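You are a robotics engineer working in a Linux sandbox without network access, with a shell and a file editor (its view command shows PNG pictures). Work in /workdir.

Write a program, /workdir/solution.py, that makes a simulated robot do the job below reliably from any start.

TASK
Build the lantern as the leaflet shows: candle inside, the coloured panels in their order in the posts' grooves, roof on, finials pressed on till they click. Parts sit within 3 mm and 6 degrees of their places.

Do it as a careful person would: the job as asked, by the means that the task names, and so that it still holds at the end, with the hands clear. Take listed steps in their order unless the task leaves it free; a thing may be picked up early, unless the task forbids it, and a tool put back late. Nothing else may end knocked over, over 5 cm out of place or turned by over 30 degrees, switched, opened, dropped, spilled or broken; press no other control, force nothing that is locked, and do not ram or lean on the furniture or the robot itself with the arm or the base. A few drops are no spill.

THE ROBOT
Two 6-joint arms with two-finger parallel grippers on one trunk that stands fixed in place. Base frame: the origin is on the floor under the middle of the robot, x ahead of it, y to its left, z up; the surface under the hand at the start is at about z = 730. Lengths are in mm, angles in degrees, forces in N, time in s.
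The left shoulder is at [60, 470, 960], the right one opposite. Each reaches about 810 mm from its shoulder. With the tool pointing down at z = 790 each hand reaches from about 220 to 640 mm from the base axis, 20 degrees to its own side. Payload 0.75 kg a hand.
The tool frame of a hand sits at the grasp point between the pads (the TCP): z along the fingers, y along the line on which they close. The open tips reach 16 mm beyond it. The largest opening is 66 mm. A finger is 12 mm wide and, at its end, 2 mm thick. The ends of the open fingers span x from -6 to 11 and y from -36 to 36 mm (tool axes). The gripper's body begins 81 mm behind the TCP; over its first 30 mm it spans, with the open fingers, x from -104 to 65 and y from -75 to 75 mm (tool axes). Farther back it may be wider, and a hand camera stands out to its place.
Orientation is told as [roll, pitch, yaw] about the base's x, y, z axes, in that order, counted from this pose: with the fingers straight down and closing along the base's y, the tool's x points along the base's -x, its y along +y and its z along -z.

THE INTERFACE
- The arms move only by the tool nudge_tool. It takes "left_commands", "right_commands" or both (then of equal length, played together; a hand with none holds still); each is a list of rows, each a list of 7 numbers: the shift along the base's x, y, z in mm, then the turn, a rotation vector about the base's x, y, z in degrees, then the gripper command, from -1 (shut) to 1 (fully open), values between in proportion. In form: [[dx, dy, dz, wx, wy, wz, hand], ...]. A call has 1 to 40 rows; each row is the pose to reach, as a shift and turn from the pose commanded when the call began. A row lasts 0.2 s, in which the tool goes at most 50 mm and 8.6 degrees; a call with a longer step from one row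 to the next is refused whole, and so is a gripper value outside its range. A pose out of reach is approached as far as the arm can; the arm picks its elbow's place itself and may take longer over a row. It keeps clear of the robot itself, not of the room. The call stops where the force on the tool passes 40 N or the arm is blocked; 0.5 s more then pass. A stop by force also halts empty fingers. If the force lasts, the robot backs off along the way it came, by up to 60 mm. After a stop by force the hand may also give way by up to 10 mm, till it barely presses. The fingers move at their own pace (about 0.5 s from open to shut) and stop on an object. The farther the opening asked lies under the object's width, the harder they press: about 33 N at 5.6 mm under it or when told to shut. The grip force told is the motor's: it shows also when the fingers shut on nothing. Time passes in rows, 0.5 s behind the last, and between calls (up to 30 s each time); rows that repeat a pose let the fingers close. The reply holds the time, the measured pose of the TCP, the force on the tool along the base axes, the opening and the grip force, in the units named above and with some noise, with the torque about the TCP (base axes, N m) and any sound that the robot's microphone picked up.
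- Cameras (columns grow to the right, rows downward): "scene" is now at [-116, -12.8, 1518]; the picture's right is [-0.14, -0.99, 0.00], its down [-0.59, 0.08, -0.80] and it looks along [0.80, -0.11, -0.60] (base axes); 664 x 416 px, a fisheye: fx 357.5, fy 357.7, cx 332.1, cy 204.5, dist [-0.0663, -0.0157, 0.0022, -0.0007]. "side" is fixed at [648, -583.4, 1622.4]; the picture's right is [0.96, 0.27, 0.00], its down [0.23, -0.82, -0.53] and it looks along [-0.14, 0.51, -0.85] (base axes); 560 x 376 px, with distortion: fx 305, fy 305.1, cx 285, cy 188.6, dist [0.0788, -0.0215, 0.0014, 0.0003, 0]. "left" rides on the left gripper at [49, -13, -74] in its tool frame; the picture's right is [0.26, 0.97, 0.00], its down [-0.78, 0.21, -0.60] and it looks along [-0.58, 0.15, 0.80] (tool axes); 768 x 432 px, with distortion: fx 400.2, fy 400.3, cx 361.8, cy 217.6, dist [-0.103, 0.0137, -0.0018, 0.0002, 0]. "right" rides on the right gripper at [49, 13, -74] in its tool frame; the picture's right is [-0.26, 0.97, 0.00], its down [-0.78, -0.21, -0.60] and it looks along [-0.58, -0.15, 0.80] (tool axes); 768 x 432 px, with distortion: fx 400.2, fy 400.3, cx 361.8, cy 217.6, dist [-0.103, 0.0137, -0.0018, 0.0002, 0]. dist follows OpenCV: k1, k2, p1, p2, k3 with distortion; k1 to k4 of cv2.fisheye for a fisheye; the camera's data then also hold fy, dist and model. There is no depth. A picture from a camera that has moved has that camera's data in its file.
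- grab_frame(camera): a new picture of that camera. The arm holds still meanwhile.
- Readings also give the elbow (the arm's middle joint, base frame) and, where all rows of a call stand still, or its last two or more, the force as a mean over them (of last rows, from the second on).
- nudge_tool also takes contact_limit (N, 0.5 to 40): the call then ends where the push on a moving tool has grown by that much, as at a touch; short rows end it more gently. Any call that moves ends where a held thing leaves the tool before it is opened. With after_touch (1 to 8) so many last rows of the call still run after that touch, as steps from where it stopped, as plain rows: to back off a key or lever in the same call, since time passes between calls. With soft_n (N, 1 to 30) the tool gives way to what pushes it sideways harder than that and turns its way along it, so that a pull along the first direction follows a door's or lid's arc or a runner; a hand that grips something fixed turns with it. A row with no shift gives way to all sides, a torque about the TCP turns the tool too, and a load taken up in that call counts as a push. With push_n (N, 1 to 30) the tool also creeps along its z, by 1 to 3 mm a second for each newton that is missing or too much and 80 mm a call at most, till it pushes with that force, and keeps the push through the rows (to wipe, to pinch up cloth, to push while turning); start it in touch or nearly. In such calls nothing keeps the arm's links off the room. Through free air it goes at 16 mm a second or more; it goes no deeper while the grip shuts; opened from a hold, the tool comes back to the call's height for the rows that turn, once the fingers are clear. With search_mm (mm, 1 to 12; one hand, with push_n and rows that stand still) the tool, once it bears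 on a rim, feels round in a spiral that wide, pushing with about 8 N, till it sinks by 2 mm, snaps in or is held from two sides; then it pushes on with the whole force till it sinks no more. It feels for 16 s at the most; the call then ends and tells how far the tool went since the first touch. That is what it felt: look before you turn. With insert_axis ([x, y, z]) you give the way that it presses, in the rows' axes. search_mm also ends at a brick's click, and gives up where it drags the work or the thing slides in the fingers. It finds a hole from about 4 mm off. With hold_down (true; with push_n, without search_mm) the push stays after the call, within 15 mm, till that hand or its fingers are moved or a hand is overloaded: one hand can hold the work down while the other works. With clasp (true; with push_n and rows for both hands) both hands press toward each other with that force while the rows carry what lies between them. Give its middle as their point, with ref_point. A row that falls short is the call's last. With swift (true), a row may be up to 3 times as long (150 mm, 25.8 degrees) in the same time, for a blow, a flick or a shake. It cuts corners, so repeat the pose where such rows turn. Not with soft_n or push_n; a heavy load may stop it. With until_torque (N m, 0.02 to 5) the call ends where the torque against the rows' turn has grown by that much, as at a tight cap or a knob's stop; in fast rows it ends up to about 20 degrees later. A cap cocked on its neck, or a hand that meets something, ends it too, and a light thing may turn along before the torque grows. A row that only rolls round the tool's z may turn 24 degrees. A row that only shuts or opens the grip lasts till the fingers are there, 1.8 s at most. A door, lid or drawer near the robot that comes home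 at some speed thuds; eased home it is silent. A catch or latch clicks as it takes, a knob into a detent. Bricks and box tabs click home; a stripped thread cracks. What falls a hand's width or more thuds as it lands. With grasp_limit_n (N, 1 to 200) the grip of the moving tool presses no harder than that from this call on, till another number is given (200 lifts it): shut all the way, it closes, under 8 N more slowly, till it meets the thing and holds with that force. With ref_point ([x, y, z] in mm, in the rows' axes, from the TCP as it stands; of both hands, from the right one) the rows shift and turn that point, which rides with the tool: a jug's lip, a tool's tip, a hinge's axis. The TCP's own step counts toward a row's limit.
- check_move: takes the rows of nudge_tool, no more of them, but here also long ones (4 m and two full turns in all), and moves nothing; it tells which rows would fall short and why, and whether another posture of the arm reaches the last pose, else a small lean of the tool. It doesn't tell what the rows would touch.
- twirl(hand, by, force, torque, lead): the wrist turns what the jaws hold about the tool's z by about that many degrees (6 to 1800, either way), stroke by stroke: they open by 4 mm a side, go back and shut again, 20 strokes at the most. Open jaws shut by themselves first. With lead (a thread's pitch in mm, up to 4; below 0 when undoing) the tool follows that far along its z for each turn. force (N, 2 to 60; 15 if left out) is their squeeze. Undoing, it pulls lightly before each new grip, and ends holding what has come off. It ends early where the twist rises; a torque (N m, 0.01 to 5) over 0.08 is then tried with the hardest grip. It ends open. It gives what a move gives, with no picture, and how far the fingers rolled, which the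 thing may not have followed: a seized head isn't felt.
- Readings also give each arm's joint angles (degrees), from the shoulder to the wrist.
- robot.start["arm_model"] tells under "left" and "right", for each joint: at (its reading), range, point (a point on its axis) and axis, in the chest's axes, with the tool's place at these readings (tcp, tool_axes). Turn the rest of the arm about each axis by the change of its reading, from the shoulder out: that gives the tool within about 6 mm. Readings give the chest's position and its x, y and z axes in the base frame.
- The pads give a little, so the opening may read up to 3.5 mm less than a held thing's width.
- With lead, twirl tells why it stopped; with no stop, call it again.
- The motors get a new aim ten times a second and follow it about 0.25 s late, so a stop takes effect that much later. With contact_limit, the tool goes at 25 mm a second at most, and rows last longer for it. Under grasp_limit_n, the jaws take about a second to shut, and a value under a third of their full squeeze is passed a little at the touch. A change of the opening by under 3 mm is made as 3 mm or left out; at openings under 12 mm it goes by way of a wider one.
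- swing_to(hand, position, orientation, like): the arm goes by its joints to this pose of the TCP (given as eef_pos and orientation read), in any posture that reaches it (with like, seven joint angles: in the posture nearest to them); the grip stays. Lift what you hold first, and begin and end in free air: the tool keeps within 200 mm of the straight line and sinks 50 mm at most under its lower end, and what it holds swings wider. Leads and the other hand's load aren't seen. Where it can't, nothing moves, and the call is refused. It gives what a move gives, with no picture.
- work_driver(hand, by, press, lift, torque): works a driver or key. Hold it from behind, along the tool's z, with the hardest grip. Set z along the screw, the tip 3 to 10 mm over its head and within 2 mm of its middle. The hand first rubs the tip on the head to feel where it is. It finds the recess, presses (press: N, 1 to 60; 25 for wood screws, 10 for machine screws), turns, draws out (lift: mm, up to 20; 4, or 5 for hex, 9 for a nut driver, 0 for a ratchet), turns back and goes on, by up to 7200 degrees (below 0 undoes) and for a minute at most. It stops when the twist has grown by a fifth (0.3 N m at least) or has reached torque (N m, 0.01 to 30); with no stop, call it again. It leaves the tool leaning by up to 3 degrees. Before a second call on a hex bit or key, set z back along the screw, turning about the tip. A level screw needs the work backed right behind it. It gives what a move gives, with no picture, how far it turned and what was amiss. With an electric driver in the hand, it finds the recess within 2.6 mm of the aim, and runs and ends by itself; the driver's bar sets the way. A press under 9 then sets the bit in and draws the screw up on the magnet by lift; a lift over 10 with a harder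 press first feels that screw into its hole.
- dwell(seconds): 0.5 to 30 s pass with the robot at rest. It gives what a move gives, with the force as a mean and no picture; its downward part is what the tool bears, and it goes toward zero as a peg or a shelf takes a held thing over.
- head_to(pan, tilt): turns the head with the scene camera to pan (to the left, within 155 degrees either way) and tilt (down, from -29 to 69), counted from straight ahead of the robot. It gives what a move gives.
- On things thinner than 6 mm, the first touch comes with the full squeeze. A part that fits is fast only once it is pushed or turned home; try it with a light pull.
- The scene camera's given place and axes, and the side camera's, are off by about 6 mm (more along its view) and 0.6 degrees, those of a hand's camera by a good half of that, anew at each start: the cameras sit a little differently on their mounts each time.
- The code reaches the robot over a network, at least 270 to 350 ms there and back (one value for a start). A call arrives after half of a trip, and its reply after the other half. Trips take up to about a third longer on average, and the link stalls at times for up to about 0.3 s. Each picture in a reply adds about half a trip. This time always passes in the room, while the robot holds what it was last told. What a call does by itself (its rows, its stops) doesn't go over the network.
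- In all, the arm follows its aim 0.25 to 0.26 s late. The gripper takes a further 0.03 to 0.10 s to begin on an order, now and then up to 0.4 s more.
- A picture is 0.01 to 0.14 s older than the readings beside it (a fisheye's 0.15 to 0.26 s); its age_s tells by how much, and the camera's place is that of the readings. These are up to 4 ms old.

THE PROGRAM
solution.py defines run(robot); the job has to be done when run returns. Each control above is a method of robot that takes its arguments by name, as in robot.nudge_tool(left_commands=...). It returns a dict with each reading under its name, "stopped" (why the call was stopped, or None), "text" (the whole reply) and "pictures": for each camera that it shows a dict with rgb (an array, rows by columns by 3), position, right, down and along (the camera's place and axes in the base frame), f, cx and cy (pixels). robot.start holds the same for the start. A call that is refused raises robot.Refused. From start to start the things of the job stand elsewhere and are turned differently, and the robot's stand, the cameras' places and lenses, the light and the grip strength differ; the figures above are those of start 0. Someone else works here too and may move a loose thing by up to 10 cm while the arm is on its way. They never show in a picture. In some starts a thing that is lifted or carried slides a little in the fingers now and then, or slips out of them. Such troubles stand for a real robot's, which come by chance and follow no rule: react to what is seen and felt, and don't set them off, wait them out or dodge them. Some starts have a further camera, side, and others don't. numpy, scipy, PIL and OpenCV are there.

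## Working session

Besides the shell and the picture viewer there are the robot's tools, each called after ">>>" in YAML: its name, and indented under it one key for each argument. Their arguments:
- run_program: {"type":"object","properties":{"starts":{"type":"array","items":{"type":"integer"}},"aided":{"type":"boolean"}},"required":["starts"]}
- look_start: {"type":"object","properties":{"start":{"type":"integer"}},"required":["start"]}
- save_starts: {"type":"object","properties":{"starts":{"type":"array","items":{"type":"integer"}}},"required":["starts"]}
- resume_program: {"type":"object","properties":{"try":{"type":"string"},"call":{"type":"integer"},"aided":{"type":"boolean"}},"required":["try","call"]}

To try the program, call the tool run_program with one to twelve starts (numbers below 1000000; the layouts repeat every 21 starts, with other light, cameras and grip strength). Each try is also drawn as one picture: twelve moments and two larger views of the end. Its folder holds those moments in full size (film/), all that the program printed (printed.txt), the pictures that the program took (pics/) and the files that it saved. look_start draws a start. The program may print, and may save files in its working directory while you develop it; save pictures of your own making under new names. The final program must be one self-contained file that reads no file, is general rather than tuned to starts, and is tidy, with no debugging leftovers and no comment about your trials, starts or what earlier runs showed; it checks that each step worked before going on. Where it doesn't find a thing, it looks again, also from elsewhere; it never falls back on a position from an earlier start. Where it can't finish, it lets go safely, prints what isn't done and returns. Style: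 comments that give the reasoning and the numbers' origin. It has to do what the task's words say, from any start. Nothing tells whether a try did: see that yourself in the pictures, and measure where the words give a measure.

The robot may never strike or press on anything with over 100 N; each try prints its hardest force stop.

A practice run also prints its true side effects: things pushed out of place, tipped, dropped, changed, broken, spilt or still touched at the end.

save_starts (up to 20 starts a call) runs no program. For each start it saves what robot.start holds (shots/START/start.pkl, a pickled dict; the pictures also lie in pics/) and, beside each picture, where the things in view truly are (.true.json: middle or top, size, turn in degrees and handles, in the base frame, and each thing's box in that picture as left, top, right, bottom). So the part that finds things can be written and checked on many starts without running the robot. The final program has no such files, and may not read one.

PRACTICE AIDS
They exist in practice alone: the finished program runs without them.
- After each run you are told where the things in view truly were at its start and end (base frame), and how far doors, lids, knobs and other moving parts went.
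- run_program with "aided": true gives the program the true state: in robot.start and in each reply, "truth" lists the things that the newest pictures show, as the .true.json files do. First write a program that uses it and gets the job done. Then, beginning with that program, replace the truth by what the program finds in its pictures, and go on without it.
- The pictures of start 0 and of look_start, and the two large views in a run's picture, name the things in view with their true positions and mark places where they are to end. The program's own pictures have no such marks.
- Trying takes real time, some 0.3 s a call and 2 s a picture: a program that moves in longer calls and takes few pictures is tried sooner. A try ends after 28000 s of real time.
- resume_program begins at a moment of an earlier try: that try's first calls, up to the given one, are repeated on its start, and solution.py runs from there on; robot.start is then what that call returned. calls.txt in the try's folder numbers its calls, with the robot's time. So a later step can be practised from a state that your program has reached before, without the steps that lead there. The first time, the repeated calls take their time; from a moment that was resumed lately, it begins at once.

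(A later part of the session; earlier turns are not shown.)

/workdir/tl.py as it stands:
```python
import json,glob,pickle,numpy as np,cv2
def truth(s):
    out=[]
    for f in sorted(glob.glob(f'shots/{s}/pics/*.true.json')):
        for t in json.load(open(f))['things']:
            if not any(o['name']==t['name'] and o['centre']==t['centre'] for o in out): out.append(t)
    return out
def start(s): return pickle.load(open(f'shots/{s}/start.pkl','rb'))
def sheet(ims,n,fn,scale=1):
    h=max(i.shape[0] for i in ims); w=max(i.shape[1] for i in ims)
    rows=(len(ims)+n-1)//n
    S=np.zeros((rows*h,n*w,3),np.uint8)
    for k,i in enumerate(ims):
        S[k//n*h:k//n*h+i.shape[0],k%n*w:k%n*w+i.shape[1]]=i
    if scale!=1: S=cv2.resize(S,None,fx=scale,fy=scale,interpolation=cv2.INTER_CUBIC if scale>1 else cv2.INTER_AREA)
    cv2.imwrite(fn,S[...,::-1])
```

View /workdir/v/a.png

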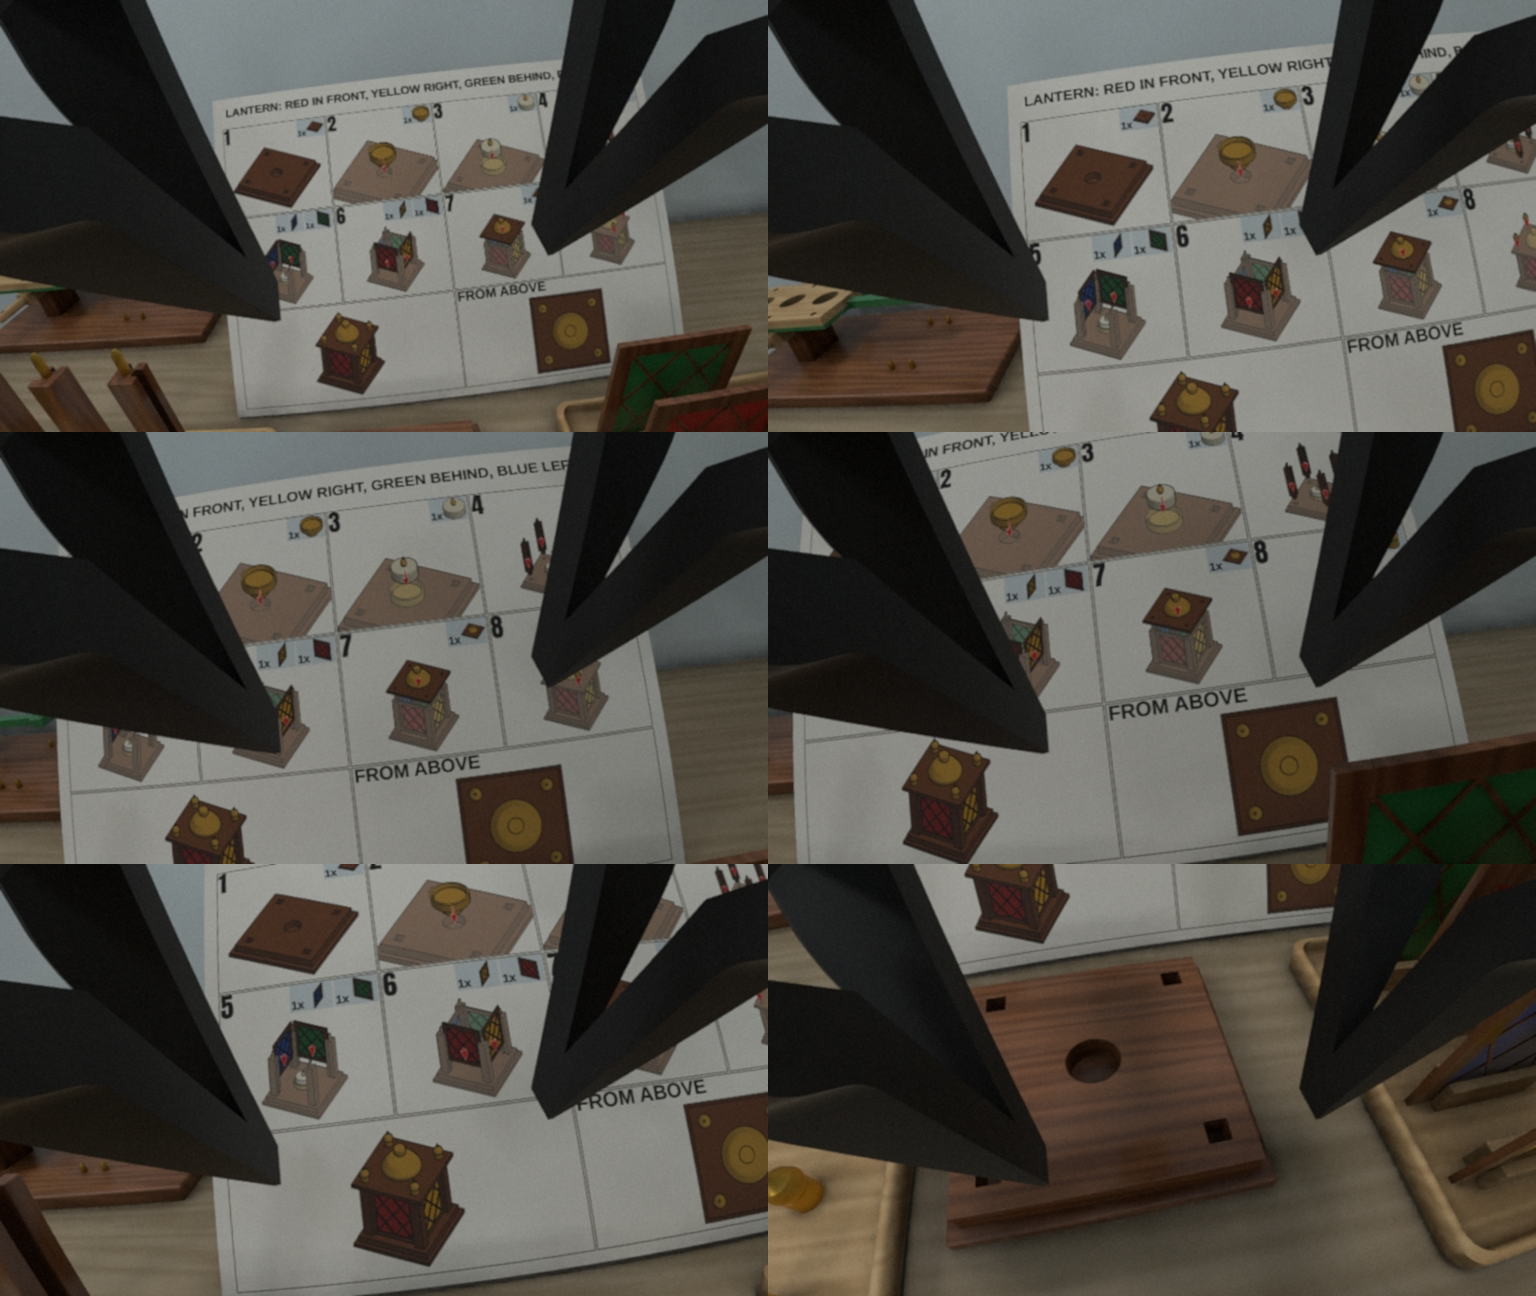

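View /workdir/v/b.png

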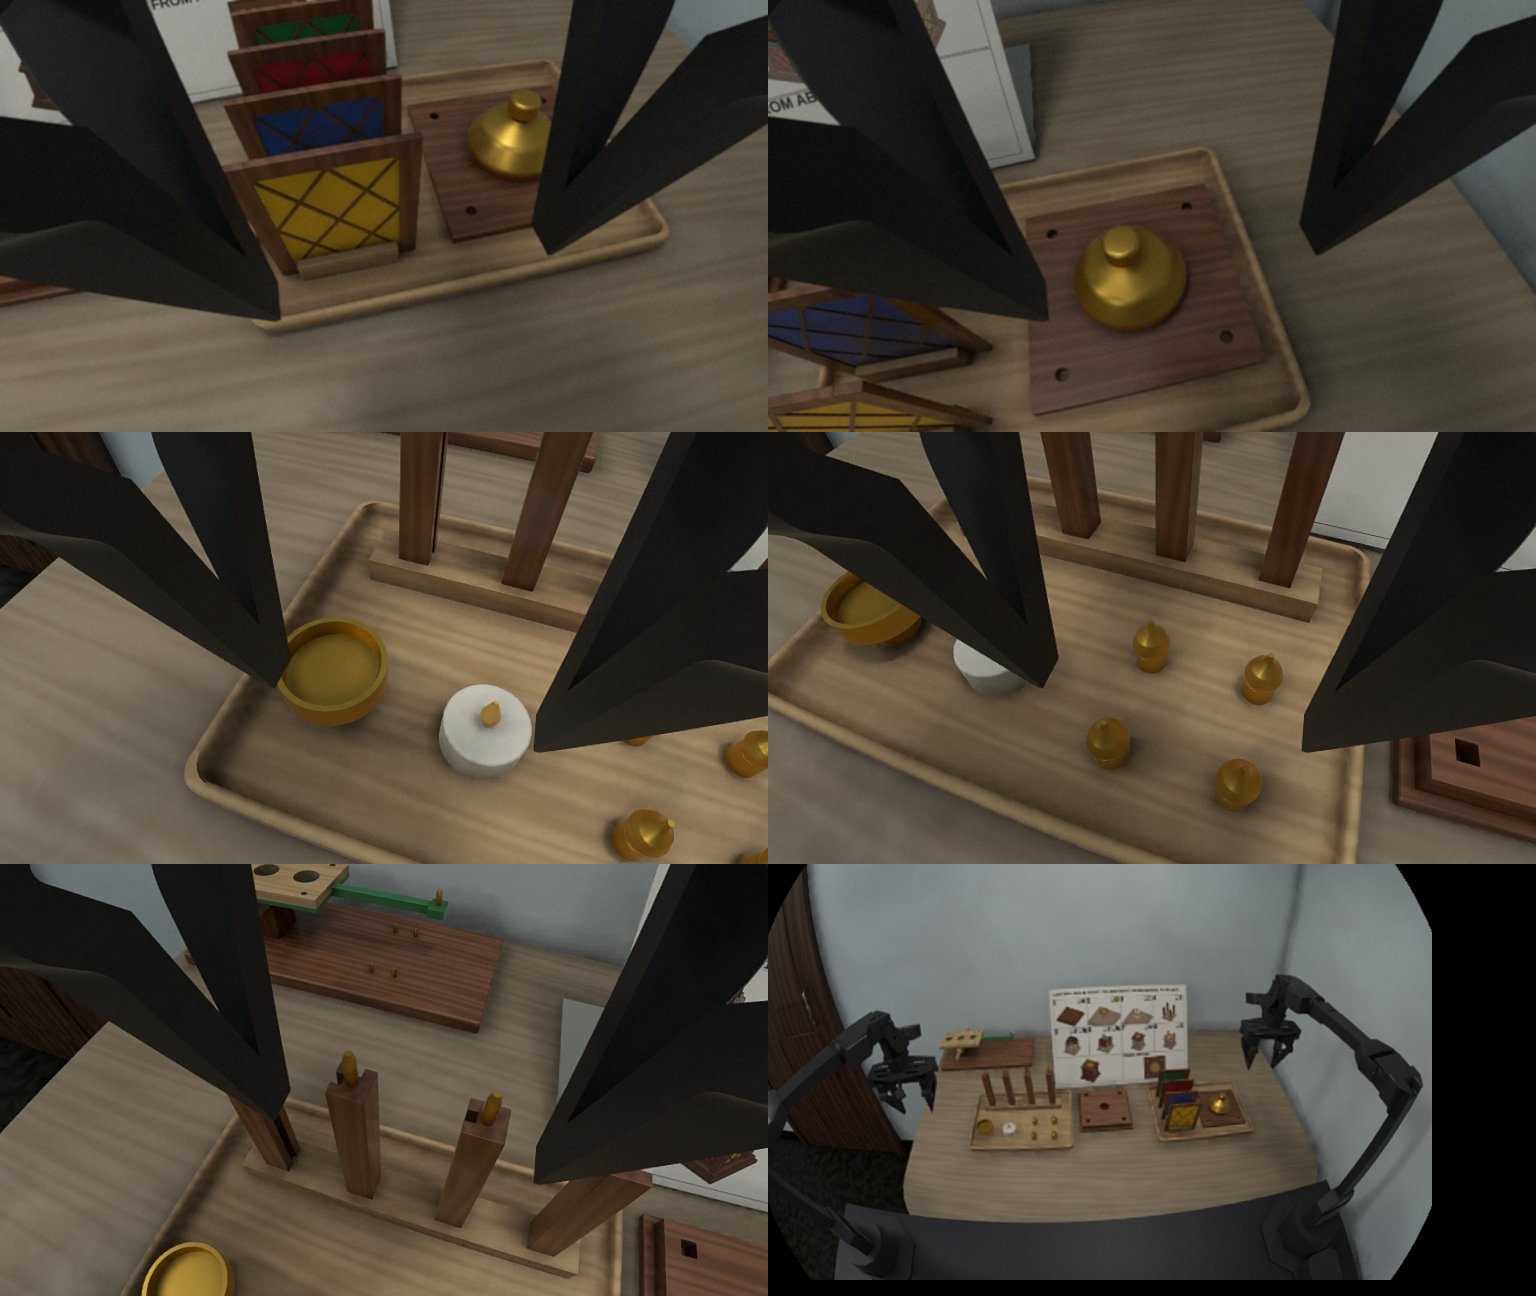

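```bash
cd /workdir; cat > ex_lib.py <<'E'
import numpy as np, cv2, json, pickle, time
from scipy.spatial.transform import Rotation as Rot
R0=np.diag([-1.,1,-1])
def ori(r,p,y): return Rot.from_euler('xyz',[r,p,y],degrees=True).as_matrix()@R0
def rpy(R): return Rot.from_matrix(R@R0).as_euler('xyz',degrees=True)
LOG=[]
def log(kind,r,**kw):
    d={k:v for k,v in r.items() if k not in('pictures',)}
    d['kind']=kind; d.update(kw); d['pictures']=r.get('pictures',{}); LOG.append(d)
def save(): pickle.dump(LOG,open('log.pkl','wb'))
class H:
    def __init__(s,robot,side):
        s.r=robot; s.side=side; s.last=robot.start; s.g=1.0
        s.p=np.array(robot.start[side+'_eef_pos'],float); s.R=ori(*robot.start[side+'_orientation'])
    def pose(s): return np.array(s.last[s.side+'_eef_pos'],float), ori(*s.last[s.side+'_orientation'])
    def go(s,p=None,R=None,g=None,v=35,hold=0,quiet=False,**kw):
        p=s.p if p is None else np.array(p,float); R=s.R if R is None else R
        if g is not None: s.g=g
        d=p-s.p; w=Rot.from_matrix(R@s.R.T).as_rotvec(degrees=True)
        n=int(max(1,np.ceil(np.linalg.norm(d)/v),np.ceil(np.linalg.norm(w)/7)))
        rows=[[*map(float,d*k/n),*map(float,w*k/n),s.g] for k in range(1,n+1)]
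        rows+=[rows[-1]]*hold
        s.last=s.r.nudge_tool(**{s.side+'_commands':rows},**kw)
        s.p=p; s.R=R
        log('go',s.last,side=s.side,p=p,R=R)
        P,Q=s.pose()
        if not quiet: print(s.side,'t',s.last['time'],'cmd',p.round(1),rpy(R).round(1),'err',(P-p).round(1),Rot.from_matrix(Q@R.T).as_rotvec(degrees=True).round(1),'F',s.last[s.side+'_contact_force'],'op',s.last[s.side+'_opening'],s.last['stopped'])
        return s.last
    def dwell(s,t):
        s.last=s.r.dwell(seconds=t); log('dwell',s.last,side=s.side,p=s.p,R=s.R)
    def pic(s,cam=None):
        r=s.r.grab_frame(camera=cam or s.side); log('pic',{**s.last,**r},side=s.side); return r
E
cat ex_lib.py > solution.py; cat >> solution.py <<'E'
def run(robot):
    log('start',robot.start)
    L=H(robot,'left'); R=H(robot,'right')
    L.go([330,330,1030],ori(0,0,0),quiet=True)
    R.go([500,-130,960],ori(0,-30,10),g=-1,quiet=True)
    R.pic()
    R.go([400,-200,900],ori(0,0,0),g=1,quiet=True)
    for t in (0.5,1,2,5): R.dwell(t)
    p0=R.p.copy()
    for ax in range(3):
        for d in list(np.arange(2,21,2))+list(np.arange(18,-21,-2))+list(np.arange(-18,1,2)):
            if abs(d)%4==0:
                p=p0.copy(); p[ax]+=d; R.go(p,quiet=True)
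    for (p,o) in [([480,-120,850],(0,0,0)),([490,-100,860],(0,0,40)),([470,-130,900],(0,-10,30)),([510,-110,840],(0,-15,20)),([540,-100,860],(0,-10,60)),([450,-70,880],(0,-10,-20))]:
        R.go(p,ori(*o),quiet=True); R.pic()
    R.go([400,-300,1000],ori(0,0,0),quiet=True)
    for (p,o) in [([480,150,930],(0,0,0)),([480,60,900],(0,-10,-40)),([470,20,860],(0,-20,-40)),([440,0,900],(0,-20,-30))]:
        L.go(p,ori(*o),quiet=True); L.pic()
    save()
E
```

```text
(no output)
```

>>> run_program:
  starts: [21,42,20,1,7,14]
  aided: true

```text
start 21: the program ran to its end; ended at 104 s after 89 calls; force stops 0; side effects: none; picture: runs/004_start21/film.png
truly, at the start (base frame, mm): lantern base middle [564.0, -75.0, 741.0], turned -90.0 degrees; candle holder middle [498.0, 263.0, 751.0], turned -90.0 degrees; battery candle middle [498.0, 193.0, 754.0], turned -90.0 degrees; grooved post middle [593.0, 253.0, 812.0], turned -90.0 degrees; red panel middle [558.0, -277.0, 792.0], turned -90.0 degrees; grooved post middle [593.0, 193.0, 812.0], turned 0.0 degrees; yellow panel middle [470.0, -277.0, 792.0], turned -90.0 degrees; grooved post middle [593.0, 133.0, 812.0], turned 0.0 degrees; green panel middle [602.0, -277.0, 792.0], turned -90.0 degrees; grooved post middle [593.0, 73.0, 812.0], turned -90.0 degrees; blue panel middle [514.0, -277.0, 792.0], turned -90.0 degrees; domed roof middle [538.0, -417.0, 766.0], turned -90.0 degrees; brass finial middle [473.0, 123.0, 751.0], turned -90.0 degrees; brass finial middle [473.0, 68.0, 751.0], turned -90.0 degrees; brass finial middle [525.0, 123.0, 751.0], turned -90.0 degrees; brass finial middle [525.0, 68.0, 751.0], turned -90.0 degrees
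truly, at the end (base frame, mm): lantern base middle [564.0, -75.0, 741.0], turned -90.0 degrees; candle holder middle [498.0, 263.0, 751.0], turned -90.0 degrees; battery candle middle [498.0, 193.0, 754.0], turned -90.0 degrees; grooved post middle [593.0, 253.0, 812.0], turned -90.0 degrees; red panel middle [558.0, -277.0, 792.0], turned -90.0 degrees; grooved post middle [593.0, 193.0, 812.0], turned 0.0 degrees; yellow panel middle [470.0, -277.0, 792.0], turned -90.0 degrees; grooved post middle [593.0, 133.0, 812.0], turned 0.0 degrees; green panel middle [602.0, -277.0, 792.0], turned -90.0 degrees; grooved post middle [593.0, 73.0, 812.0], turned -90.0 degrees; blue panel middle [514.0, -277.0, 792.0], turned -90.0 degrees; domed roof middle [538.0, -417.0, 766.0], turned -90.0 degrees; brass finial middle [473.0, 123.0, 751.0], turned -90.0 degrees; brass finial middle [473.0, 68.0, 751.0], turned -90.0 degrees; brass finial middle [525.0, 123.0, 751.0], turned -90.0 degrees; brass finial middle [525.0, 68.0, 751.0], turned -90.0 degrees

start 42: the program ran to its end; ended at 109 s after 89 calls; force stops 0; side effects: none; picture: runs/004_start42/film.png
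truly, at the start (base frame, mm): lantern base middle [564.0, -75.0, 741.0], turned -90.0 degrees; candle holder middle [498.0, 263.0, 751.0], turned -90.0 degrees; battery candle middle [498.0, 193.0, 754.0], turned -90.0 degrees; grooved post middle [593.0, 253.0, 812.0], turned -90.0 degrees; red panel middle [558.0, -277.0, 792.0], turned -90.0 degrees; grooved post middle [593.0, 193.0, 812.0], turned 0.0 degrees; yellow panel middle [470.0, -277.0, 792.0], turned -90.0 degrees; grooved post middle [593.0, 133.0, 812.0], turned 0.0 degrees; green panel middle [602.0, -277.0, 792.0], turned -90.0 degrees; grooved post middle [593.0, 73.0, 812.0], turned -90.0 degrees; blue panel middle [514.0, -277.0, 792.0], turned -90.0 degrees; domed roof middle [538.0, -417.0, 766.0], turned -90.0 degrees; brass finial middle [473.0, 123.0, 751.0], turned -90.0 degrees; brass finial middle [473.0, 68.0, 751.0], turned -90.0 degrees; brass finial middle [525.0, 123.0, 751.0], turned -90.0 degrees; brass finial middle [525.0, 68.0, 751.0], turned -90.0 degrees
truly, at the end (base frame, mm): lantern base middle [564.0, -75.0, 741.0], turned -90.0 degrees; candle holder middle [498.0, 263.0, 751.0], turned -90.0 degrees; battery candle middle [498.0, 193.0, 754.0], turned -90.0 degrees; grooved post middle [593.0, 253.0, 812.0], turned -90.0 degrees; red panel middle [558.0, -277.0, 792.0], turned -90.0 degrees; grooved post middle [593.0, 193.0, 812.0], turned 0.0 degrees; yellow panel middle [470.0, -277.0, 792.0], turned -90.0 degrees; grooved post middle [593.0, 133.0, 812.0], turned 0.0 degrees; green panel middle [602.0, -277.0, 792.0], turned -90.0 degrees; grooved post middle [593.0, 73.0, 812.0], turned -90.0 degrees; blue panel middle [514.0, -277.0, 792.0], turned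 -90.0 degrees; domed roof middle [538.0, -417.0, 766.0], turned -90.0 degrees; brass finial middle [473.0, 123.0, 751.0], turned -90.0 degrees; brass finial middle [473.0, 68.0, 751.0], turned -90.0 degrees; brass finial middle [525.0, 123.0, 751.0], turned -90.0 degrees; brass finial middle [525.0, 68.0, 751.0], turned -90.0 degrees

start 20: the program ran to its end; ended at 114 s after 89 calls; force stops 0; side effects: none; picture: runs/004_start20/film.png
truly, at the start (base frame, mm): lantern base middle [591.0, -98.0, 741.0], turned -177.0 degrees; candle holder middle [304.0, 189.0, 745.0], turned 35.0 degrees; battery candle middle [498.0, 193.0, 754.0], turned -90.0 degrees; grooved post middle [593.0, 253.0, 812.0], turned -90.0 degrees; red panel middle [552.0, -279.0, 792.0], turned -92.0 degrees; grooved post middle [593.0, 193.0, 812.0], turned 0.0 degrees; yellow panel middle [464.0, -276.0, 792.0], turned -92.0 degrees; grooved post middle [593.0, 133.0, 812.0], turned 0.0 degrees; green panel middle [596.0, -281.0, 792.0], turned -92.0 degrees; grooved post middle [593.0, 73.0, 812.0], turned -90.0 degrees; blue panel middle [508.0, -278.0, 792.0], turned -92.0 degrees; domed roof middle [526.0, -418.0, 766.0], turned -92.0 degrees; brass finial middle [473.0, 123.0, 751.0], turned -90.0 degrees; brass finial middle [473.0, 68.0, 751.0], turned -90.0 degrees; brass finial middle [525.0, 123.0, 751.0], turned -90.0 degrees; brass finial middle [525.0, 68.0, 751.0], turned -90.0 degrees
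truly, at the end (base frame, mm): lantern base middle [591.0, -98.0, 741.0], turned -177.0 degrees; candle holder middle [304.0, 189.0, 745.0], turned 35.0 degrees; battery candle middle [498.0, 193.0, 754.0], turned -90.0 degrees; grooved post middle [593.0, 253.0, 812.0], turned -90.0 degrees; red panel middle [552.0, -279.0, 792.0], turned -92.0 degrees; grooved post middle [593.0, 193.0, 812.0], turned 0.0 degrees; yellow panel middle [464.0, -276.0, 792.0], turned -92.0 degrees; grooved post middle [593.0, 133.0, 812.0], turned 0.0 degrees; green panel middle [596.0, -281.0, 792.0], turned -92.0 degrees; grooved post middle [593.0, 73.0, 812.0], turned -90.0 degrees; blue panel middle [508.0, -278.0, 792.0], turned -92.0 degrees; domed roof middle [526.0, -418.0, 766.0], turned -92.0 degrees; brass finial middle [473.0, 123.0, 751.0], turned -90.0 degrees; brass finial middle [473.0, 68.0, 751.0], turned -90.0 degrees; brass finial middle [525.0, 123.0, 751.0], turned -90.0 degrees; brass finial middle [525.0, 68.0, 751.0], turned -90.0 degrees

start 1: the program ran to its end; ended at 103 s after 89 calls; force stops 0; side effects: none; picture: runs/004_start1/film.png
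truly, at the start (base frame, mm): lantern base middle [536.0, -161.0, 741.0], turned -89.0 degrees; candle holder middle [480.0, 155.0, 751.0], turned 150.0 degrees; battery candle middle [351.0, 246.0, 748.0], turned -48.0 degrees; grooved post middle [593.0, 203.0, 812.0], turned -90.0 degrees; red panel middle [553.0, -332.0, 792.0], turned -87.0 degrees; grooved post middle [593.0, 143.0, 812.0], turned 0.0 degrees; yellow panel middle [465.0, -337.0, 792.0], turned -87.0 degrees; grooved post middle [593.0, 83.0, 812.0], turned 0.0 degrees; green panel middle [596.0, -330.0, 792.0], turned -87.0 degrees; grooved post middle [593.0, 23.0, 812.0], turned -90.0 degrees; blue panel middle [509.0, -334.0, 792.0], turned -87.0 degrees; domed roof middle [540.0, -473.0, 766.0], turned -87.0 degrees; brass finial middle [473.0, 73.0, 751.0], turned -90.0 degrees; brass finial middle [473.0, 18.0, 751.0], turned -90.0 degrees; brass finial middle [525.0, 73.0, 751.0], turned -90.0 degrees; brass finial middle [525.0, 18.0, 751.0], turned -90.0 degrees
truly, at the end (base frame, mm): lantern base middle [536.0, -161.0, 741.0], turned -89.0 degrees; candle holder middle [480.0, 155.0, 751.0], turned 150.0 degrees; battery candle middle [351.0, 246.0, 748.0], turned -48.0 degrees; grooved post middle [593.0, 203.0, 812.0], turned -90.0 degrees; red panel middle [553.0, -332.0, 792.0], turned -87.0 degrees; grooved post middle [593.0, 143.0, 812.0], turned 0.0 degrees; yellow panel middle [465.0, -337.0, 792.0], turned -87.0 degrees; grooved post middle [593.0, 83.0, 812.0], turned 0.0 degrees; green panel middle [596.0, -330.0, 792.0], turned -87.0 degrees; grooved post middle [593.0, 23.0, 812.0], turned -90.0 degrees; blue panel middle [509.0, -334.0, 792.0], turned -87.0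 degrees; domed roof middle [540.0, -473.0, 766.0], turned -87.0 degrees; brass finial middle [473.0, 73.0, 751.0], turned -90.0 degrees; brass finial middle [473.0, 18.0, 751.0], turned -90.0 degrees; brass finial middle [525.0, 73.0, 751.0], turned -90.0 degrees; brass finial middle [525.0, 18.0, 751.0], turned -90.0 degrees

start 7: the program ran to its end; ended at 106 s after 89 calls; force stops 0; side effects: none; picture: runs/004_start7/film.png
truly, at the start (base frame, mm): lantern base middle [554.0, -115.0, 741.0], turned -83.0 degrees; candle holder middle [484.0, 352.0, 745.0], turned -100.0 degrees; battery candle middle [382.0, 223.0, 748.0], turned 177.0 degrees; grooved post middle [593.0, 253.0, 812.0], turned -90.0 degrees; red panel middle [566.0, -281.0, 792.0], turned -89.0 degrees; grooved post middle [593.0, 193.0, 812.0], turned 0.0 degrees; yellow panel middle [478.0, -283.0, 792.0], turned -89.0 degrees; grooved post middle [593.0, 133.0, 812.0], turned 0.0 degrees; green panel middle [610.0, -281.0, 792.0], turned -89.0 degrees; grooved post middle [593.0, 73.0, 812.0], turned -90.0 degrees; blue panel middle [522.0, -282.0, 792.0], turned -89.0 degrees; domed roof middle [548.0, -422.0, 766.0], turned -89.0 degrees; brass finial middle [473.0, 123.0, 751.0], turned -90.0 degrees; brass finial middle [473.0, 68.0, 751.0], turned -90.0 degrees; brass finial middle [525.0, 123.0, 751.0], turned -90.0 degrees; brass finial middle [525.0, 68.0, 751.0], turned -90.0 degrees
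truly, at the end (base frame, mm): lantern base middle [554.0, -115.0, 741.0], turned -83.0 degrees; candle holder middle [484.0, 352.0, 745.0], turned -100.0 degrees; battery candle middle [382.0, 223.0, 748.0], turned 177.0 degrees; grooved post middle [593.0, 253.0, 812.0], turned -90.0 degrees; red panel middle [566.0, -281.0, 792.0], turned -89.0 degrees; grooved post middle [593.0, 193.0, 812.0], turned 0.0 degrees; yellow panel middle [478.0, -283.0, 792.0], turned -89.0 degrees; grooved post middle [593.0, 133.0, 812.0], turned 0.0 degrees; green panel middle [610.0, -281.0, 792.0], turned -89.0 degrees; grooved post middle [593.0, 73.0, 812.0], turned -90.0 degrees; blue panel middle [522.0, -282.0, 792.0], turned -89.0 degrees; domed roof middle [548.0, -422.0, 766.0], turned -89.0 degrees; brass finial middle [473.0, 123.0, 751.0], turned -90.0 degrees; brass finial middle [473.0, 68.0, 751.0], turned -90.0 degrees; brass finial middle [525.0, 123.0, 751.0], turned -90.0 degrees; brass finial middle [525.0, 68.0, 751.0], turned -90.0 degrees

start 14: the program ran to its end; ended at 108 s after 89 calls; force stops 0; side effects: none; picture: runs/004_start14/film.png
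truly, at the start (base frame, mm): lantern base middle [590.0, -114.0, 741.0], turned -95.0 degrees; candle holder middle [501.0, 353.0, 745.0], turned 95.0 degrees; battery candle middle [390.0, 196.0, 748.0], turned 107.0 degrees; grooved post middle [593.0, 253.0, 812.0], turned -90.0 degrees; red panel middle [558.0, -277.0, 792.0], turned -90.0 degrees; grooved post middle [593.0, 193.0, 812.0], turned 0.0 degrees; yellow panel middle [470.0, -277.0, 792.0], turned -90.0 degrees; grooved post middle [593.0, 133.0, 812.0], turned 0.0 degrees; green panel middle [602.0, -277.0, 792.0], turned -90.0 degrees; grooved post middle [593.0, 73.0, 812.0], turned -90.0 degrees; blue panel middle [514.0, -277.0, 792.0], turned -90.0 degrees; domed roof middle [538.0, -417.0, 766.0], turned -90.0 degrees; brass finial middle [473.0, 123.0, 751.0], turned -90.0 degrees; brass finial middle [473.0, 68.0, 751.0], turned -90.0 degrees; brass finial middle [525.0, 123.0, 751.0], turned -90.0 degrees; brass finial middle [525.0, 68.0, 751.0], turned -90.0 degrees
truly, at the end (base frame, mm): lantern base middle [590.0, -114.0, 741.0], turned -95.0 degrees; candle holder middle [501.0, 353.0, 745.0], turned 95.0 degrees; battery candle middle [390.0, 196.0, 748.0], turned 107.0 degrees; grooved post middle [593.0, 253.0, 812.0], turned -90.0 degrees; red panel middle [558.0, -277.0, 792.0], turned -90.0 degrees; grooved post middle [593.0, 193.0, 812.0], turned 0.0 degrees; yellow panel middle [470.0, -277.0, 792.0], turned -90.0 degrees; grooved post middle [593.0, 133.0, 812.0], turned 0.0 degrees; green panel middle [602.0, -277.0, 792.0], turned -90.0 degrees; grooved post middle [593.0, 73.0, 812.0], turned -90.0 degrees; blue panel middle [514.0, -277.0, 792.0], turned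 -90.0 degrees; domed roof middle [538.0, -417.0, 766.0], turned -90.0 degrees; brass finial middle [473.0, 123.0, 751.0], turned -90.0 degrees; brass finial middle [473.0, 68.0, 751.0], turned -90.0 degrees; brass finial middle [525.0, 123.0, 751.0], turned -90.0 degrees; brass finial middle [525.0, 68.0, 751.0], turned -90.0 degrees
```

```bash
cd /workdir; ls runs/004_start21; python3 -c "
from tl import *
ims=[]
for s in [21,42,20,1,7,14]:
    L=pickle.load(open(f'runs/004_start{s}/log.pkl','rb'))
    P=[l for l in L if l['kind']=='pic']
    ims.append(P[0]['pictures']['right']['rgb'][::-1,::-1][:,100:700])
sheet(ims,3,'v/a.png',0.8)
L=pickle.load(open(f'runs/004_start21/log.pkl','rb'))
np.set_printoptions(suppress=True,linewidth=200)
for l in L[3:32]:
    if l['kind'] in('go','dwell'): print(l['kind'],l['time'],l['p'],(np.array(l['right_eef_pos'])-l['p']).round(1),l['right_orientation'],l['right_contact_force'],l['right_joint angles'])
"
```

```text
calls.txt
film
film.png
log.pkl
pics
printed.txt
solution.py
go 6.2 [ 400. -200.  900.] [-1.2  0.9 -7.7] [-0.3, 0.5, 0.1] [6.0, 6.0, -1.6] [38.6, 21.1, 0.0, 93.8, 0.1, 65.7, 38.4]
dwell 7.5 [ 400. -200.  900.] [-1.9  0.4 -7.6] [-0.3, 0.7, 0.0] [5.7, 5.1, -1.6] [38.5, 21.0, 0.0, 93.9, 0.3, 65.8, 38.4]
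dwell 9.3 [ 400. -200.  900.] [-2.1  0.  -7.6] [-0.3, 0.7, 0.0] [5.0, 5.3, -1.3] [38.5, 21.0, 0.0, 94.0, 0.3, 65.8, 38.4]
dwell 12.1 [ 400. -200.  900.] [-2.5 -0.3 -7.3] [-0.3, 0.7, 0.0] [4.0, 3.6, -2.0] [38.5, 20.9, 0.0, 94.0, 0.3, 65.8, 38.4]
dwell 17.9 [ 400. -200.  900.] [-2.4 -0.8 -6.9] [-0.3, 0.7, -0.1] [3.7, 3.6, -2.2] [38.5, 20.8, 0.0, 94.1, 0.3, 65.8, 38.4]
go 19.0 [ 404. -200.  900.] [-5.2 -2.4 -5.8] [-0.3, 0.8, 0.0] [-2.5, -1.1, -2.9] [38.2, 20.8, 0.0, 94.0, 0.3, 66.0, 38.1]
go 20.0 [ 408. -200.  900.] [-5.  -3.1 -2.5] [0.0, 0.4, -0.1] [-4.9, -2.6, -1.8] [37.8, 20.8, 0.0, 93.3, 0.3, 66.3, 37.7]
go 21.0 [ 412. -200.  900.] [-3.9 -2.4  2.5] [0.4, -0.1, -0.1] [-6.3, -4.4, -0.8] [37.4, 20.8, 0.0, 92.2, 0.3, 66.8, 37.3]
go 22.1 [ 416. -200.  900.] [-4.3 -1.8  2.6] [0.4, -0.2, 0.0] [-6.7, -4.1, -1.1] [37.2, 21.2, 0.0, 91.4, 0.3, 67.0, 37.1]
go 23.1 [ 420. -200.  900.] [-4.  -2.1  3. ] [0.4, -0.2, 0.0] [-6.7, -4.5, -1.3] [36.8, 21.8, 0.0, 90.5, 0.3, 67.3, 36.7]
go 24.1 [ 416. -200.  900.] [ 0.1 -1.5  2.8] [0.5, -0.2, 0.0] [2.9, 1.2, 1.4] [36.9, 21.8, 0.0, 90.4, 0.3, 67.3, 36.7]
go 25.1 [ 412. -200.  900.] [-0.4 -2.2 -1.1] [0.0, 0.4, 0.0] [5.8, 3.9, 1.6] [37.2, 21.8, 0.0, 91.2, 0.3, 67.3, 37.0]
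go 26.1 [ 408. -200.  900.] [-1.1 -2.7 -5.1] [-0.3, 0.8, -0.1] [6.2, 4.5, -0.4] [37.5, 21.8, 0.0, 92.1, 0.3, 67.0, 37.4]
go 27.1 [ 404. -200.  900.] [-1.6 -2.8 -7.1] [-0.5, 1.1, -0.1] [7.5, 4.5, -0.8] [37.9, 21.6, 0.0, 93.0, 0.3, 66.7, 37.8]
go 28.1 [ 400. -200.  900.] [-1.4 -2.7 -6.7] [-0.5, 1.1, 0.0] [8.0, 4.8, -1.2] [38.2, 21.0, 0.0, 93.8, 0.3, 66.4, 38.0]
go 29.1 [ 396. -200.  900.] [-1.  -3.5 -6.9] [-0.5, 1.0, 0.0] [6.5, 4.4, 0.1] [38.4, 20.4, 0.0, 94.7, 0.3, 66.0, 38.2]
go 30.1 [ 392. -200.  900.] [-1.1 -2.8 -6.6] [-0.5, 1.0, 0.0] [7.1, 5.2, -0.8] [38.8, 19.9, 0.0, 95.5, 0.3, 65.7, 38.6]
go 31.1 [ 388. -200.  900.] [-1.5 -3.3 -6.8] [-0.5, 1.0, 0.0] [7.2, 5.6, -0.2] [39.1, 19.3, 0.0, 96.5, 0.3, 65.4, 39.0]
go 32.1 [ 384. -200.  900.] [-1. -3. -6.] [-0.5, 1.0, -0.1] [6.4, 6.1, 0.6] [39.4, 18.8, 0.0, 97.2, 0.3, 65.1, 39.3]
go 33.1 [ 380. -200.  900.] [-1.6 -2.9 -6.3] [-0.5, 1.0, -0.1] [7.6, 5.3, -0.8] [39.9, 18.2, 0.0, 98.1, 0.3, 64.8, 39.8]
go 34.1 [ 384. -200.  900.] [-5.4 -3.2 -6.1] [-0.5, 0.9, -0.1] [-0.5, 0.4, -2.7] [39.8, 18.2, 0.0, 98.1, 0.3, 64.8, 39.7]
go 35.1 [ 388. -200.  900.] [-4.8 -3.  -2.5] [-0.1, 0.5, -0.1] [-3.4, -1.9, -1.6] [39.4, 18.2, 0.0, 97.3, 0.3, 65.0, 39.4]
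go 36.1 [ 392. -200.  900.] [-4.6 -2.8  1.1] [0.2, 0.2, -0.1] [-4.9, -3.0, -1.8] [39.1, 18.2, 0.0, 96.6, 0.3, 65.3, 39.0]
go 37.1 [ 396. -200.  900.] [-4.1 -1.9  4.2] [0.5, -0.2, 0.0] [-5.9, -4.4, -0.9] [38.8, 18.4, 0.0, 95.6, 0.3, 65.6, 38.6]
go 38.1 [ 400. -200.  900.] [-4.5 -2.   3.4] [0.5, -0.2, 0.0] [-6.7, -4.3, -1.3] [38.5, 18.9, 0.0, 95.0, 0.3, 65.7, 38.3]
go 39.1 [ 400. -196.  900.] [-3.1 -3.8  4.2] [0.5, -0.2, 0.0] [-5.4, -5.4, -1.5] [38.6, 19.3, 0.0, 94.2, 0.3, 66.1, 38.4]
go 40.1 [ 400. -192.  900.] [-2.9 -3.3  3.3] [0.5, -0.2, 0.0] [-5.4, -5.6, -1.8] [39.1, 19.9, 0.0, 93.5, 0.3, 66.3, 38.9]
go 41.2 [ 400. -188.  900.] [-2.9 -3.9  3.7] [0.5, -0.1, -0.1] [-5.4, -5.0, -0.9] [39.4, 20.2, 0.0, 92.8, 0.3, 66.6, 39.3]
```

View /workdir/v/a.png

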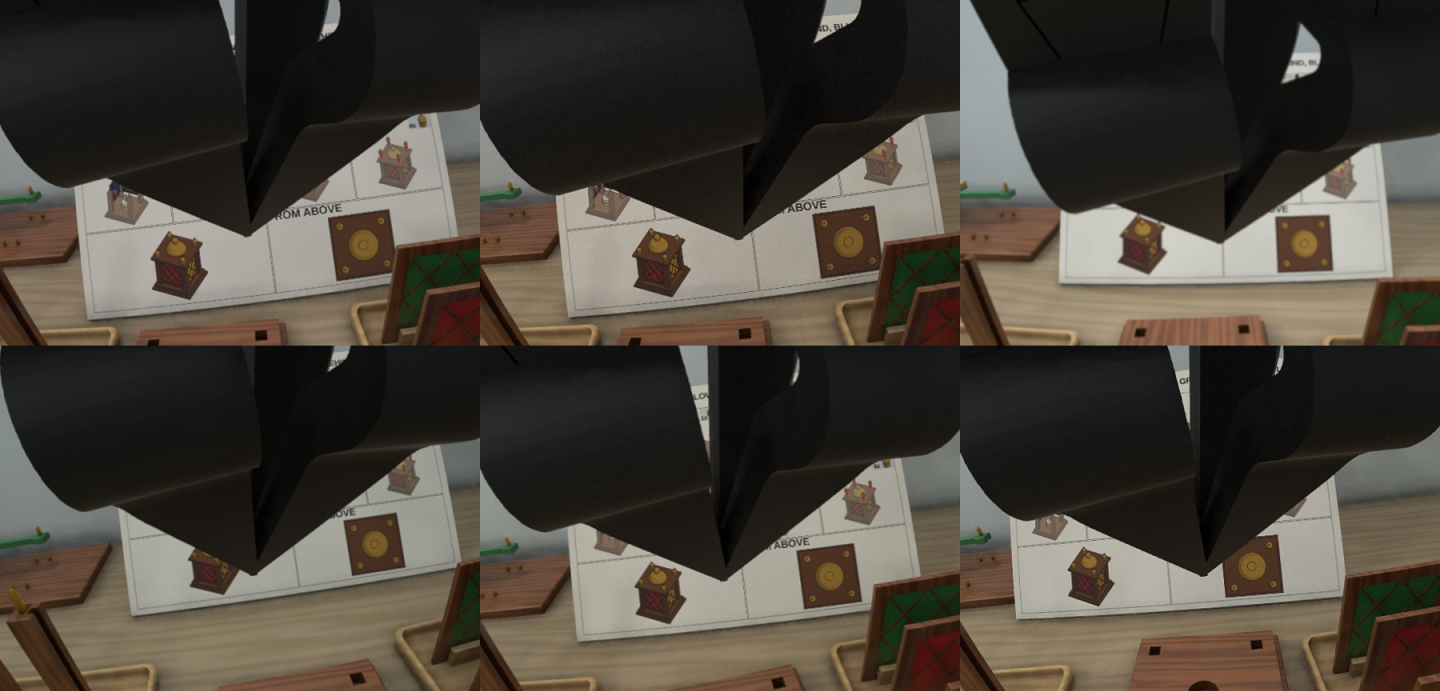

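```bash
cd /workdir
cat > kin.py <<'E'
import numpy as np,pickle
from scipy.spatial.transform import Rotation as Rot
from scipy.optimize import least_squares
from ex_lib import ori,rpy
def rot(a,t): return Rot.from_rotvec(np.array(a,float)*t).as_matrix()
def fk(q,side,P):
    # q 6 in deg
    q=np.radians(q); s=1 if side=='left' else -1
    a1,b1,a2,b2,L=P[:5]
    R=rot([0,0,-s],q[0]); p=np.array([60,470*s,960.])
    R=R@rot([0,1,0],q[1]); p=p+R@[b1,0,a1]
    R=R@rot([0,1,0],q[2]); p=p+R@[b2,0,a2]
    R=R@rot([0,0,1],-s*q[3]*P[5])@rot([0,1,0],q[4])
    p=p+R@[0,0,L]
    R=R@rot([0,0,1],-s*q[5])
    return p,R
if __name__=='__main__':
    np.set_printoptions(suppress=True,linewidth=200,precision=2)
    from tl import start
    for side in('left','right'):
        D=[]
        for s in range(40): D.append(start(s))
        for s in [21,42,20,1,7,14]: D+=[l for l in pickle.load(open(f'runs/004_start{s}/log.pkl','rb')) if l['kind']=='pic']
        Q=np.array([np.delete(d[side+'_joint angles'],2) for d in D]); X=np.array([d[side+'_eef_pos'] for d in D]); RR=[ori(*d[side+'_orientation']) for d in D]
        for sg in(1,-1):
            f=lambda P:np.concatenate([fk(q,side,list(P)+[sg])[0]-x for q,x in zip(Q,X)])
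            r=least_squares(f,[306,0,300,0,200]); print(side,sg,r.x,np.std(r.fun),np.abs(r.fun).max())
        for k in (0,5,45,50,55,56,57,58): print(Q[k],(fk(Q[k],side,list(r.x)+[1])[1].T@RR[k]).ravel())
E
python3 kin.py
```

```text
left 1 [299.87  59.71 299.82  -0.66 200.26] 0.24872052708509815 0.7821924033654568
left -1 [302.41  57.82 303.58  17.02 184.72] 7.107088685024834 48.72734918839939
[44.7 24.1 74.2  0.  82.5 44.7] [ 1. -0. -0.  0.  1.  0.  0. -0.  1.]
[36.9 15.3 87.3  0.  78.2 36.7] [ 1.  0. -0. -0.  1.  0.  0. -0.  1.]
[ 27.4 -10.  106.3   0.2  83.7  27.5] [ 1. -0.  0.  0.  1. -0. -0.  0.  1.]
[53.3 44.3 59.4 -7.9 60.5 25.7] [ 1. -0. -0.  0.  1.  0.  0. -0.  1.]
[ 27.9  -9.9 106.7  -0.9  83.7  27.9] [ 1.  0. -0. -0.  1. -0.  0.  0.  1.]
[ 27.9  -9.9 106.7  -0.9  83.7  27.9] [ 1.  0. -0. -0.  1. -0.  0.  0.  1.]
[ 27.9  -9.9 106.7  -0.9  83.7  27.9] [ 1.  0. -0. -0.  1. -0.  0.  0.  1.]
[37.4 37.2 59.2 -0.9 84.3 37.5] [ 1.  0. -0. -0.  1.  0.  0. -0.  1.]
right 1 [300.01  59.42 300.21   0.03 199.68] 0.2593226212016336 0.8200032998918232
right -1 [304.33  56.94 313.82  60.21 141.51] 16.857532943785625 81.59492062188286
[42.6 15.4 81.3  0.  84.  42.5] [ 1.  0. -0. -0.  1. -0.  0.  0.  1.]
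[51.8 16.5 70.3  0.1 93.9 51.7] [ 1. -0. -0.  0.  1. -0.  0.  0.  1.]
[ 36.   52.6  44.9   5.4  74.1 -25.1] [ 1. -0. -0.  0.  1. -0.  0.  0.  1.]
[26.5  5.6 95.3  0.4 79.8 26.5] [ 1. -0. -0.  0.  1. -0.  0.  0.  1.]
[40.3 41.5 70.6 -5.2 54.4 22.3] [ 1. -0.  0.  0.  1. -0. -0.  0.  1.]
[ 36.   52.6  44.9   5.4  74.  -25. ] [ 1.  0.  0. -0.  1. -0. -0.  0.  1.]
[49.1 44.9 59.5 -9.8 74.1 70.9] [ 1. -0. -0.  0.  1. -0.  0.  0.  1.]
[26.6  5.4 96.   0.4 79.1 26.5] [ 1. -0. -0.  0.  1.  0.  0. -0.  1.]
```

```bash
cd /workdir; cat > kin.py <<'E'
import numpy as np,pickle
from scipy.spatial.transform import Rotation as Rot
from ex_lib import ori,rpy
def Ry(t): c,s=np.cos(t),np.sin(t); return np.array([[c,0,s],[0,1,0],[-s,0,c]])
def Rz(t): c,s=np.cos(t),np.sin(t); return np.array([[c,-s,0],[s,c,0],[0,0,1]])
UP=np.array([59.55,0,300.]); FORE=300.; HAND=200.
def fk(q,side):
    q=np.radians(q); s=1 if side=='left' else -1
    R=Rz(-s*q[0])@Ry(q[1]); p=np.array([60,470*s,960.])+R@UP
    R=R@Ry(q[2]); p=p+R[:,2]*FORE
    R=R@Rz(-s*q[3])@Ry(q[4]); p=p+R[:,2]*HAND
    return p,R@Rz(-s*q[5])
def ik(p,R,side,near=None):
    s=1 if side=='left' else -1
    w=p-R[:,2]*HAND-[60,470*s,960.]
    a=np.arctan2(w[1],w[0]); r=np.hypot(w[0],w[1]); d=np.linalg.norm(w); u=np.linalg.norm(UP); e=np.arctan2(UP[0],UP[2])
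    c=(d*d-u*u-FORE**2)/(2*u*FORE)
    if abs(c)>1: return None
    b=np.arccos(c); q2=b+e
    q1=np.arctan2(r,w[2])-np.arctan2(FORE*np.sin(b),u+FORE*c)-e
    M=(Rz(a)@Ry(q1+q2)).T@R
    q4=np.arccos(np.clip(M[2,2],-1,1)); A=np.arctan2(M[1,2],M[0,2]); B=np.arctan2(M[2,1],-M[2,0])
    return np.degrees([-s*a,q1,q2,-s*A,q4,-s*B])
if __name__=='__main__':
    np.set_printoptions(suppress=True,linewidth=200,precision=2)
    import matplotlib; matplotlib.use('Agg'); import matplotlib.pyplot as plt
    fig,ax=plt.subplots(6,1,figsize=(14,12))
    for s in [21,42,20,1,7,14]:
        L=[l for l in pickle.load(open(f'runs/004_start{s}/log.pkl','rb')) if l['kind'] in('go','dwell') and l['side']=='right']
        E=np.array([ik(np.array(l['right_eef_pos']),ori(*l['right_orientation']),'right')-ik(l['p'],l['R'],'right') for l in L[1:68]])
        for j in range(6): ax[j].plot(E[:,j],'.-',label=str(s)); ax[j].grid(True)
    C=np.array([ik(l['p'],l['R'],'right') for l in L[1:68]])
    for j in range(6): ax[j].plot((C[:,j]-C[0,j])/5,'k--')
    ax[0].legend(); plt.tight_layout(); plt.savefig('v/a.png',dpi=80)
E
python3 kin.py
```

```text
Traceback (most recent call last):
  File "/workdir/kin.py", line 26, in <module>
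    import matplotlib; matplotlib.use('Agg'); import matplotlib.pyplot as plt
    ^^^^^^^^^^^^^^^^^
ModuleNotFoundError: No module named 'matplotlib'
```

```bash
cd /workdir; cat >> tl.py <<'E'
COL=[(220,30,30),(30,160,30),(30,30,220),(200,150,0),(180,0,180),(0,170,170),(0,0,0),(120,120,120),(255,120,120),(100,200,255),(120,60,0),(0,90,0)]
def plot(series,w=1200,h=170,title='',dots=True,line=True):
    "series: list of (x,y) or y"
    S=[(np.arange(len(s)),np.asarray(s,float)) if not isinstance(s,tuple) else (np.asarray(s[0],float),np.asarray(s[1],float)) for s in series]
    X=np.concatenate([s[0] for s in S]); Y=np.concatenate([s[1] for s in S])
    x0,x1,y0,y1=np.nanmin(X),np.nanmax(X),np.nanmin(Y),np.nanmax(Y)
    if y1==y0:y1=y0+1
    im=np.full((h,w,3),255,np.uint8)
    fx=lambda x:50+(x-x0)/(x1-x0)*(w-60); fy=lambda y:h-18-(y-y0)/(y1-y0)*(h-26)
    def ticks(a,b,n):
        st=10**np.floor(np.log10((b-a)/n)); st*=[k for k in(1,2,5,10) if (b-a)/(st*k)<=n][0]
        return np.arange(np.ceil(a/st)*st,b+1e-9,st)
    for t in ticks(y0,y1,7):
        cv2.line(im,(50,int(fy(t))),(w,int(fy(t))),(210,)*3 if abs(t)>1e-9 else (120,)*3); cv2.putText(im,f'{t:.3g}' if abs(t)>1e-9 else '0',(2,int(fy(t))+4),0,.38,(0,0,0))
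    for t in ticks(x0,x1,max(4,w//90)):
        cv2.line(im,(int(fx(t)),0),(int(fx(t)),h-16),(225,)*3); cv2.putText(im,f'{t:.4g}',(int(fx(t))-8,h-4),0,.38,(0,0,0))
    for k,(x,y) in enumerate(S):
        P=np.stack([fx(x),fy(y)],1); P=P[np.isfinite(P).all(1)].astype(np.int32)
        if line: cv2.polylines(im,[P],False,COL[k%12],1,cv2.LINE_AA)
        if dots:
            for p in P: cv2.circle(im,tuple(int(v) for v in p),2,COL[k%12],-1)
    cv2.putText(im,title,(60,14),0,.45,(0,0,0))
    return im
E
python3 - <<'E'
from tl import *
from kin import *
S=[[] for j in range(6)]
for s in [21,42,20,1,7,14]:
    L=[l for l in pickle.load(open(f'runs/004_start{s}/log.pkl','rb')) if l['kind'] in('go','dwell') and l['side']=='right']
    E=np.array([ik(np.array(l['right_eef_pos']),ori(*l['right_orientation']),'right')-ik(l['p'],l['R'],'right') for l in L[1:68]])
    for j in range(6): S[j].append(E[:,j])
C=np.array([ik(l['p'],l['R'],'right') for l in L[1:68]])
sheet([plot(S[j]+[(C[:,j]-C[0,j])/5],title=f'j{j}') for j in range(6)],1,'v/a.png')
E
pip list 2>/dev/null | head -30; which gcc g++ cc
```

```text
which: no gcc in (/usr/local/sbin:/usr/local/bin:/usr/sbin:/usr/bin:/sbin:/bin)
which: no g++ in (/usr/local/sbin:/usr/local/bin:/usr/sbin:/usr/bin:/sbin:/bin)
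which: no cc in (/usr/local/sbin:/usr/local/bin:/usr/sbin:/usr/bin:/sbin:/bin)
```

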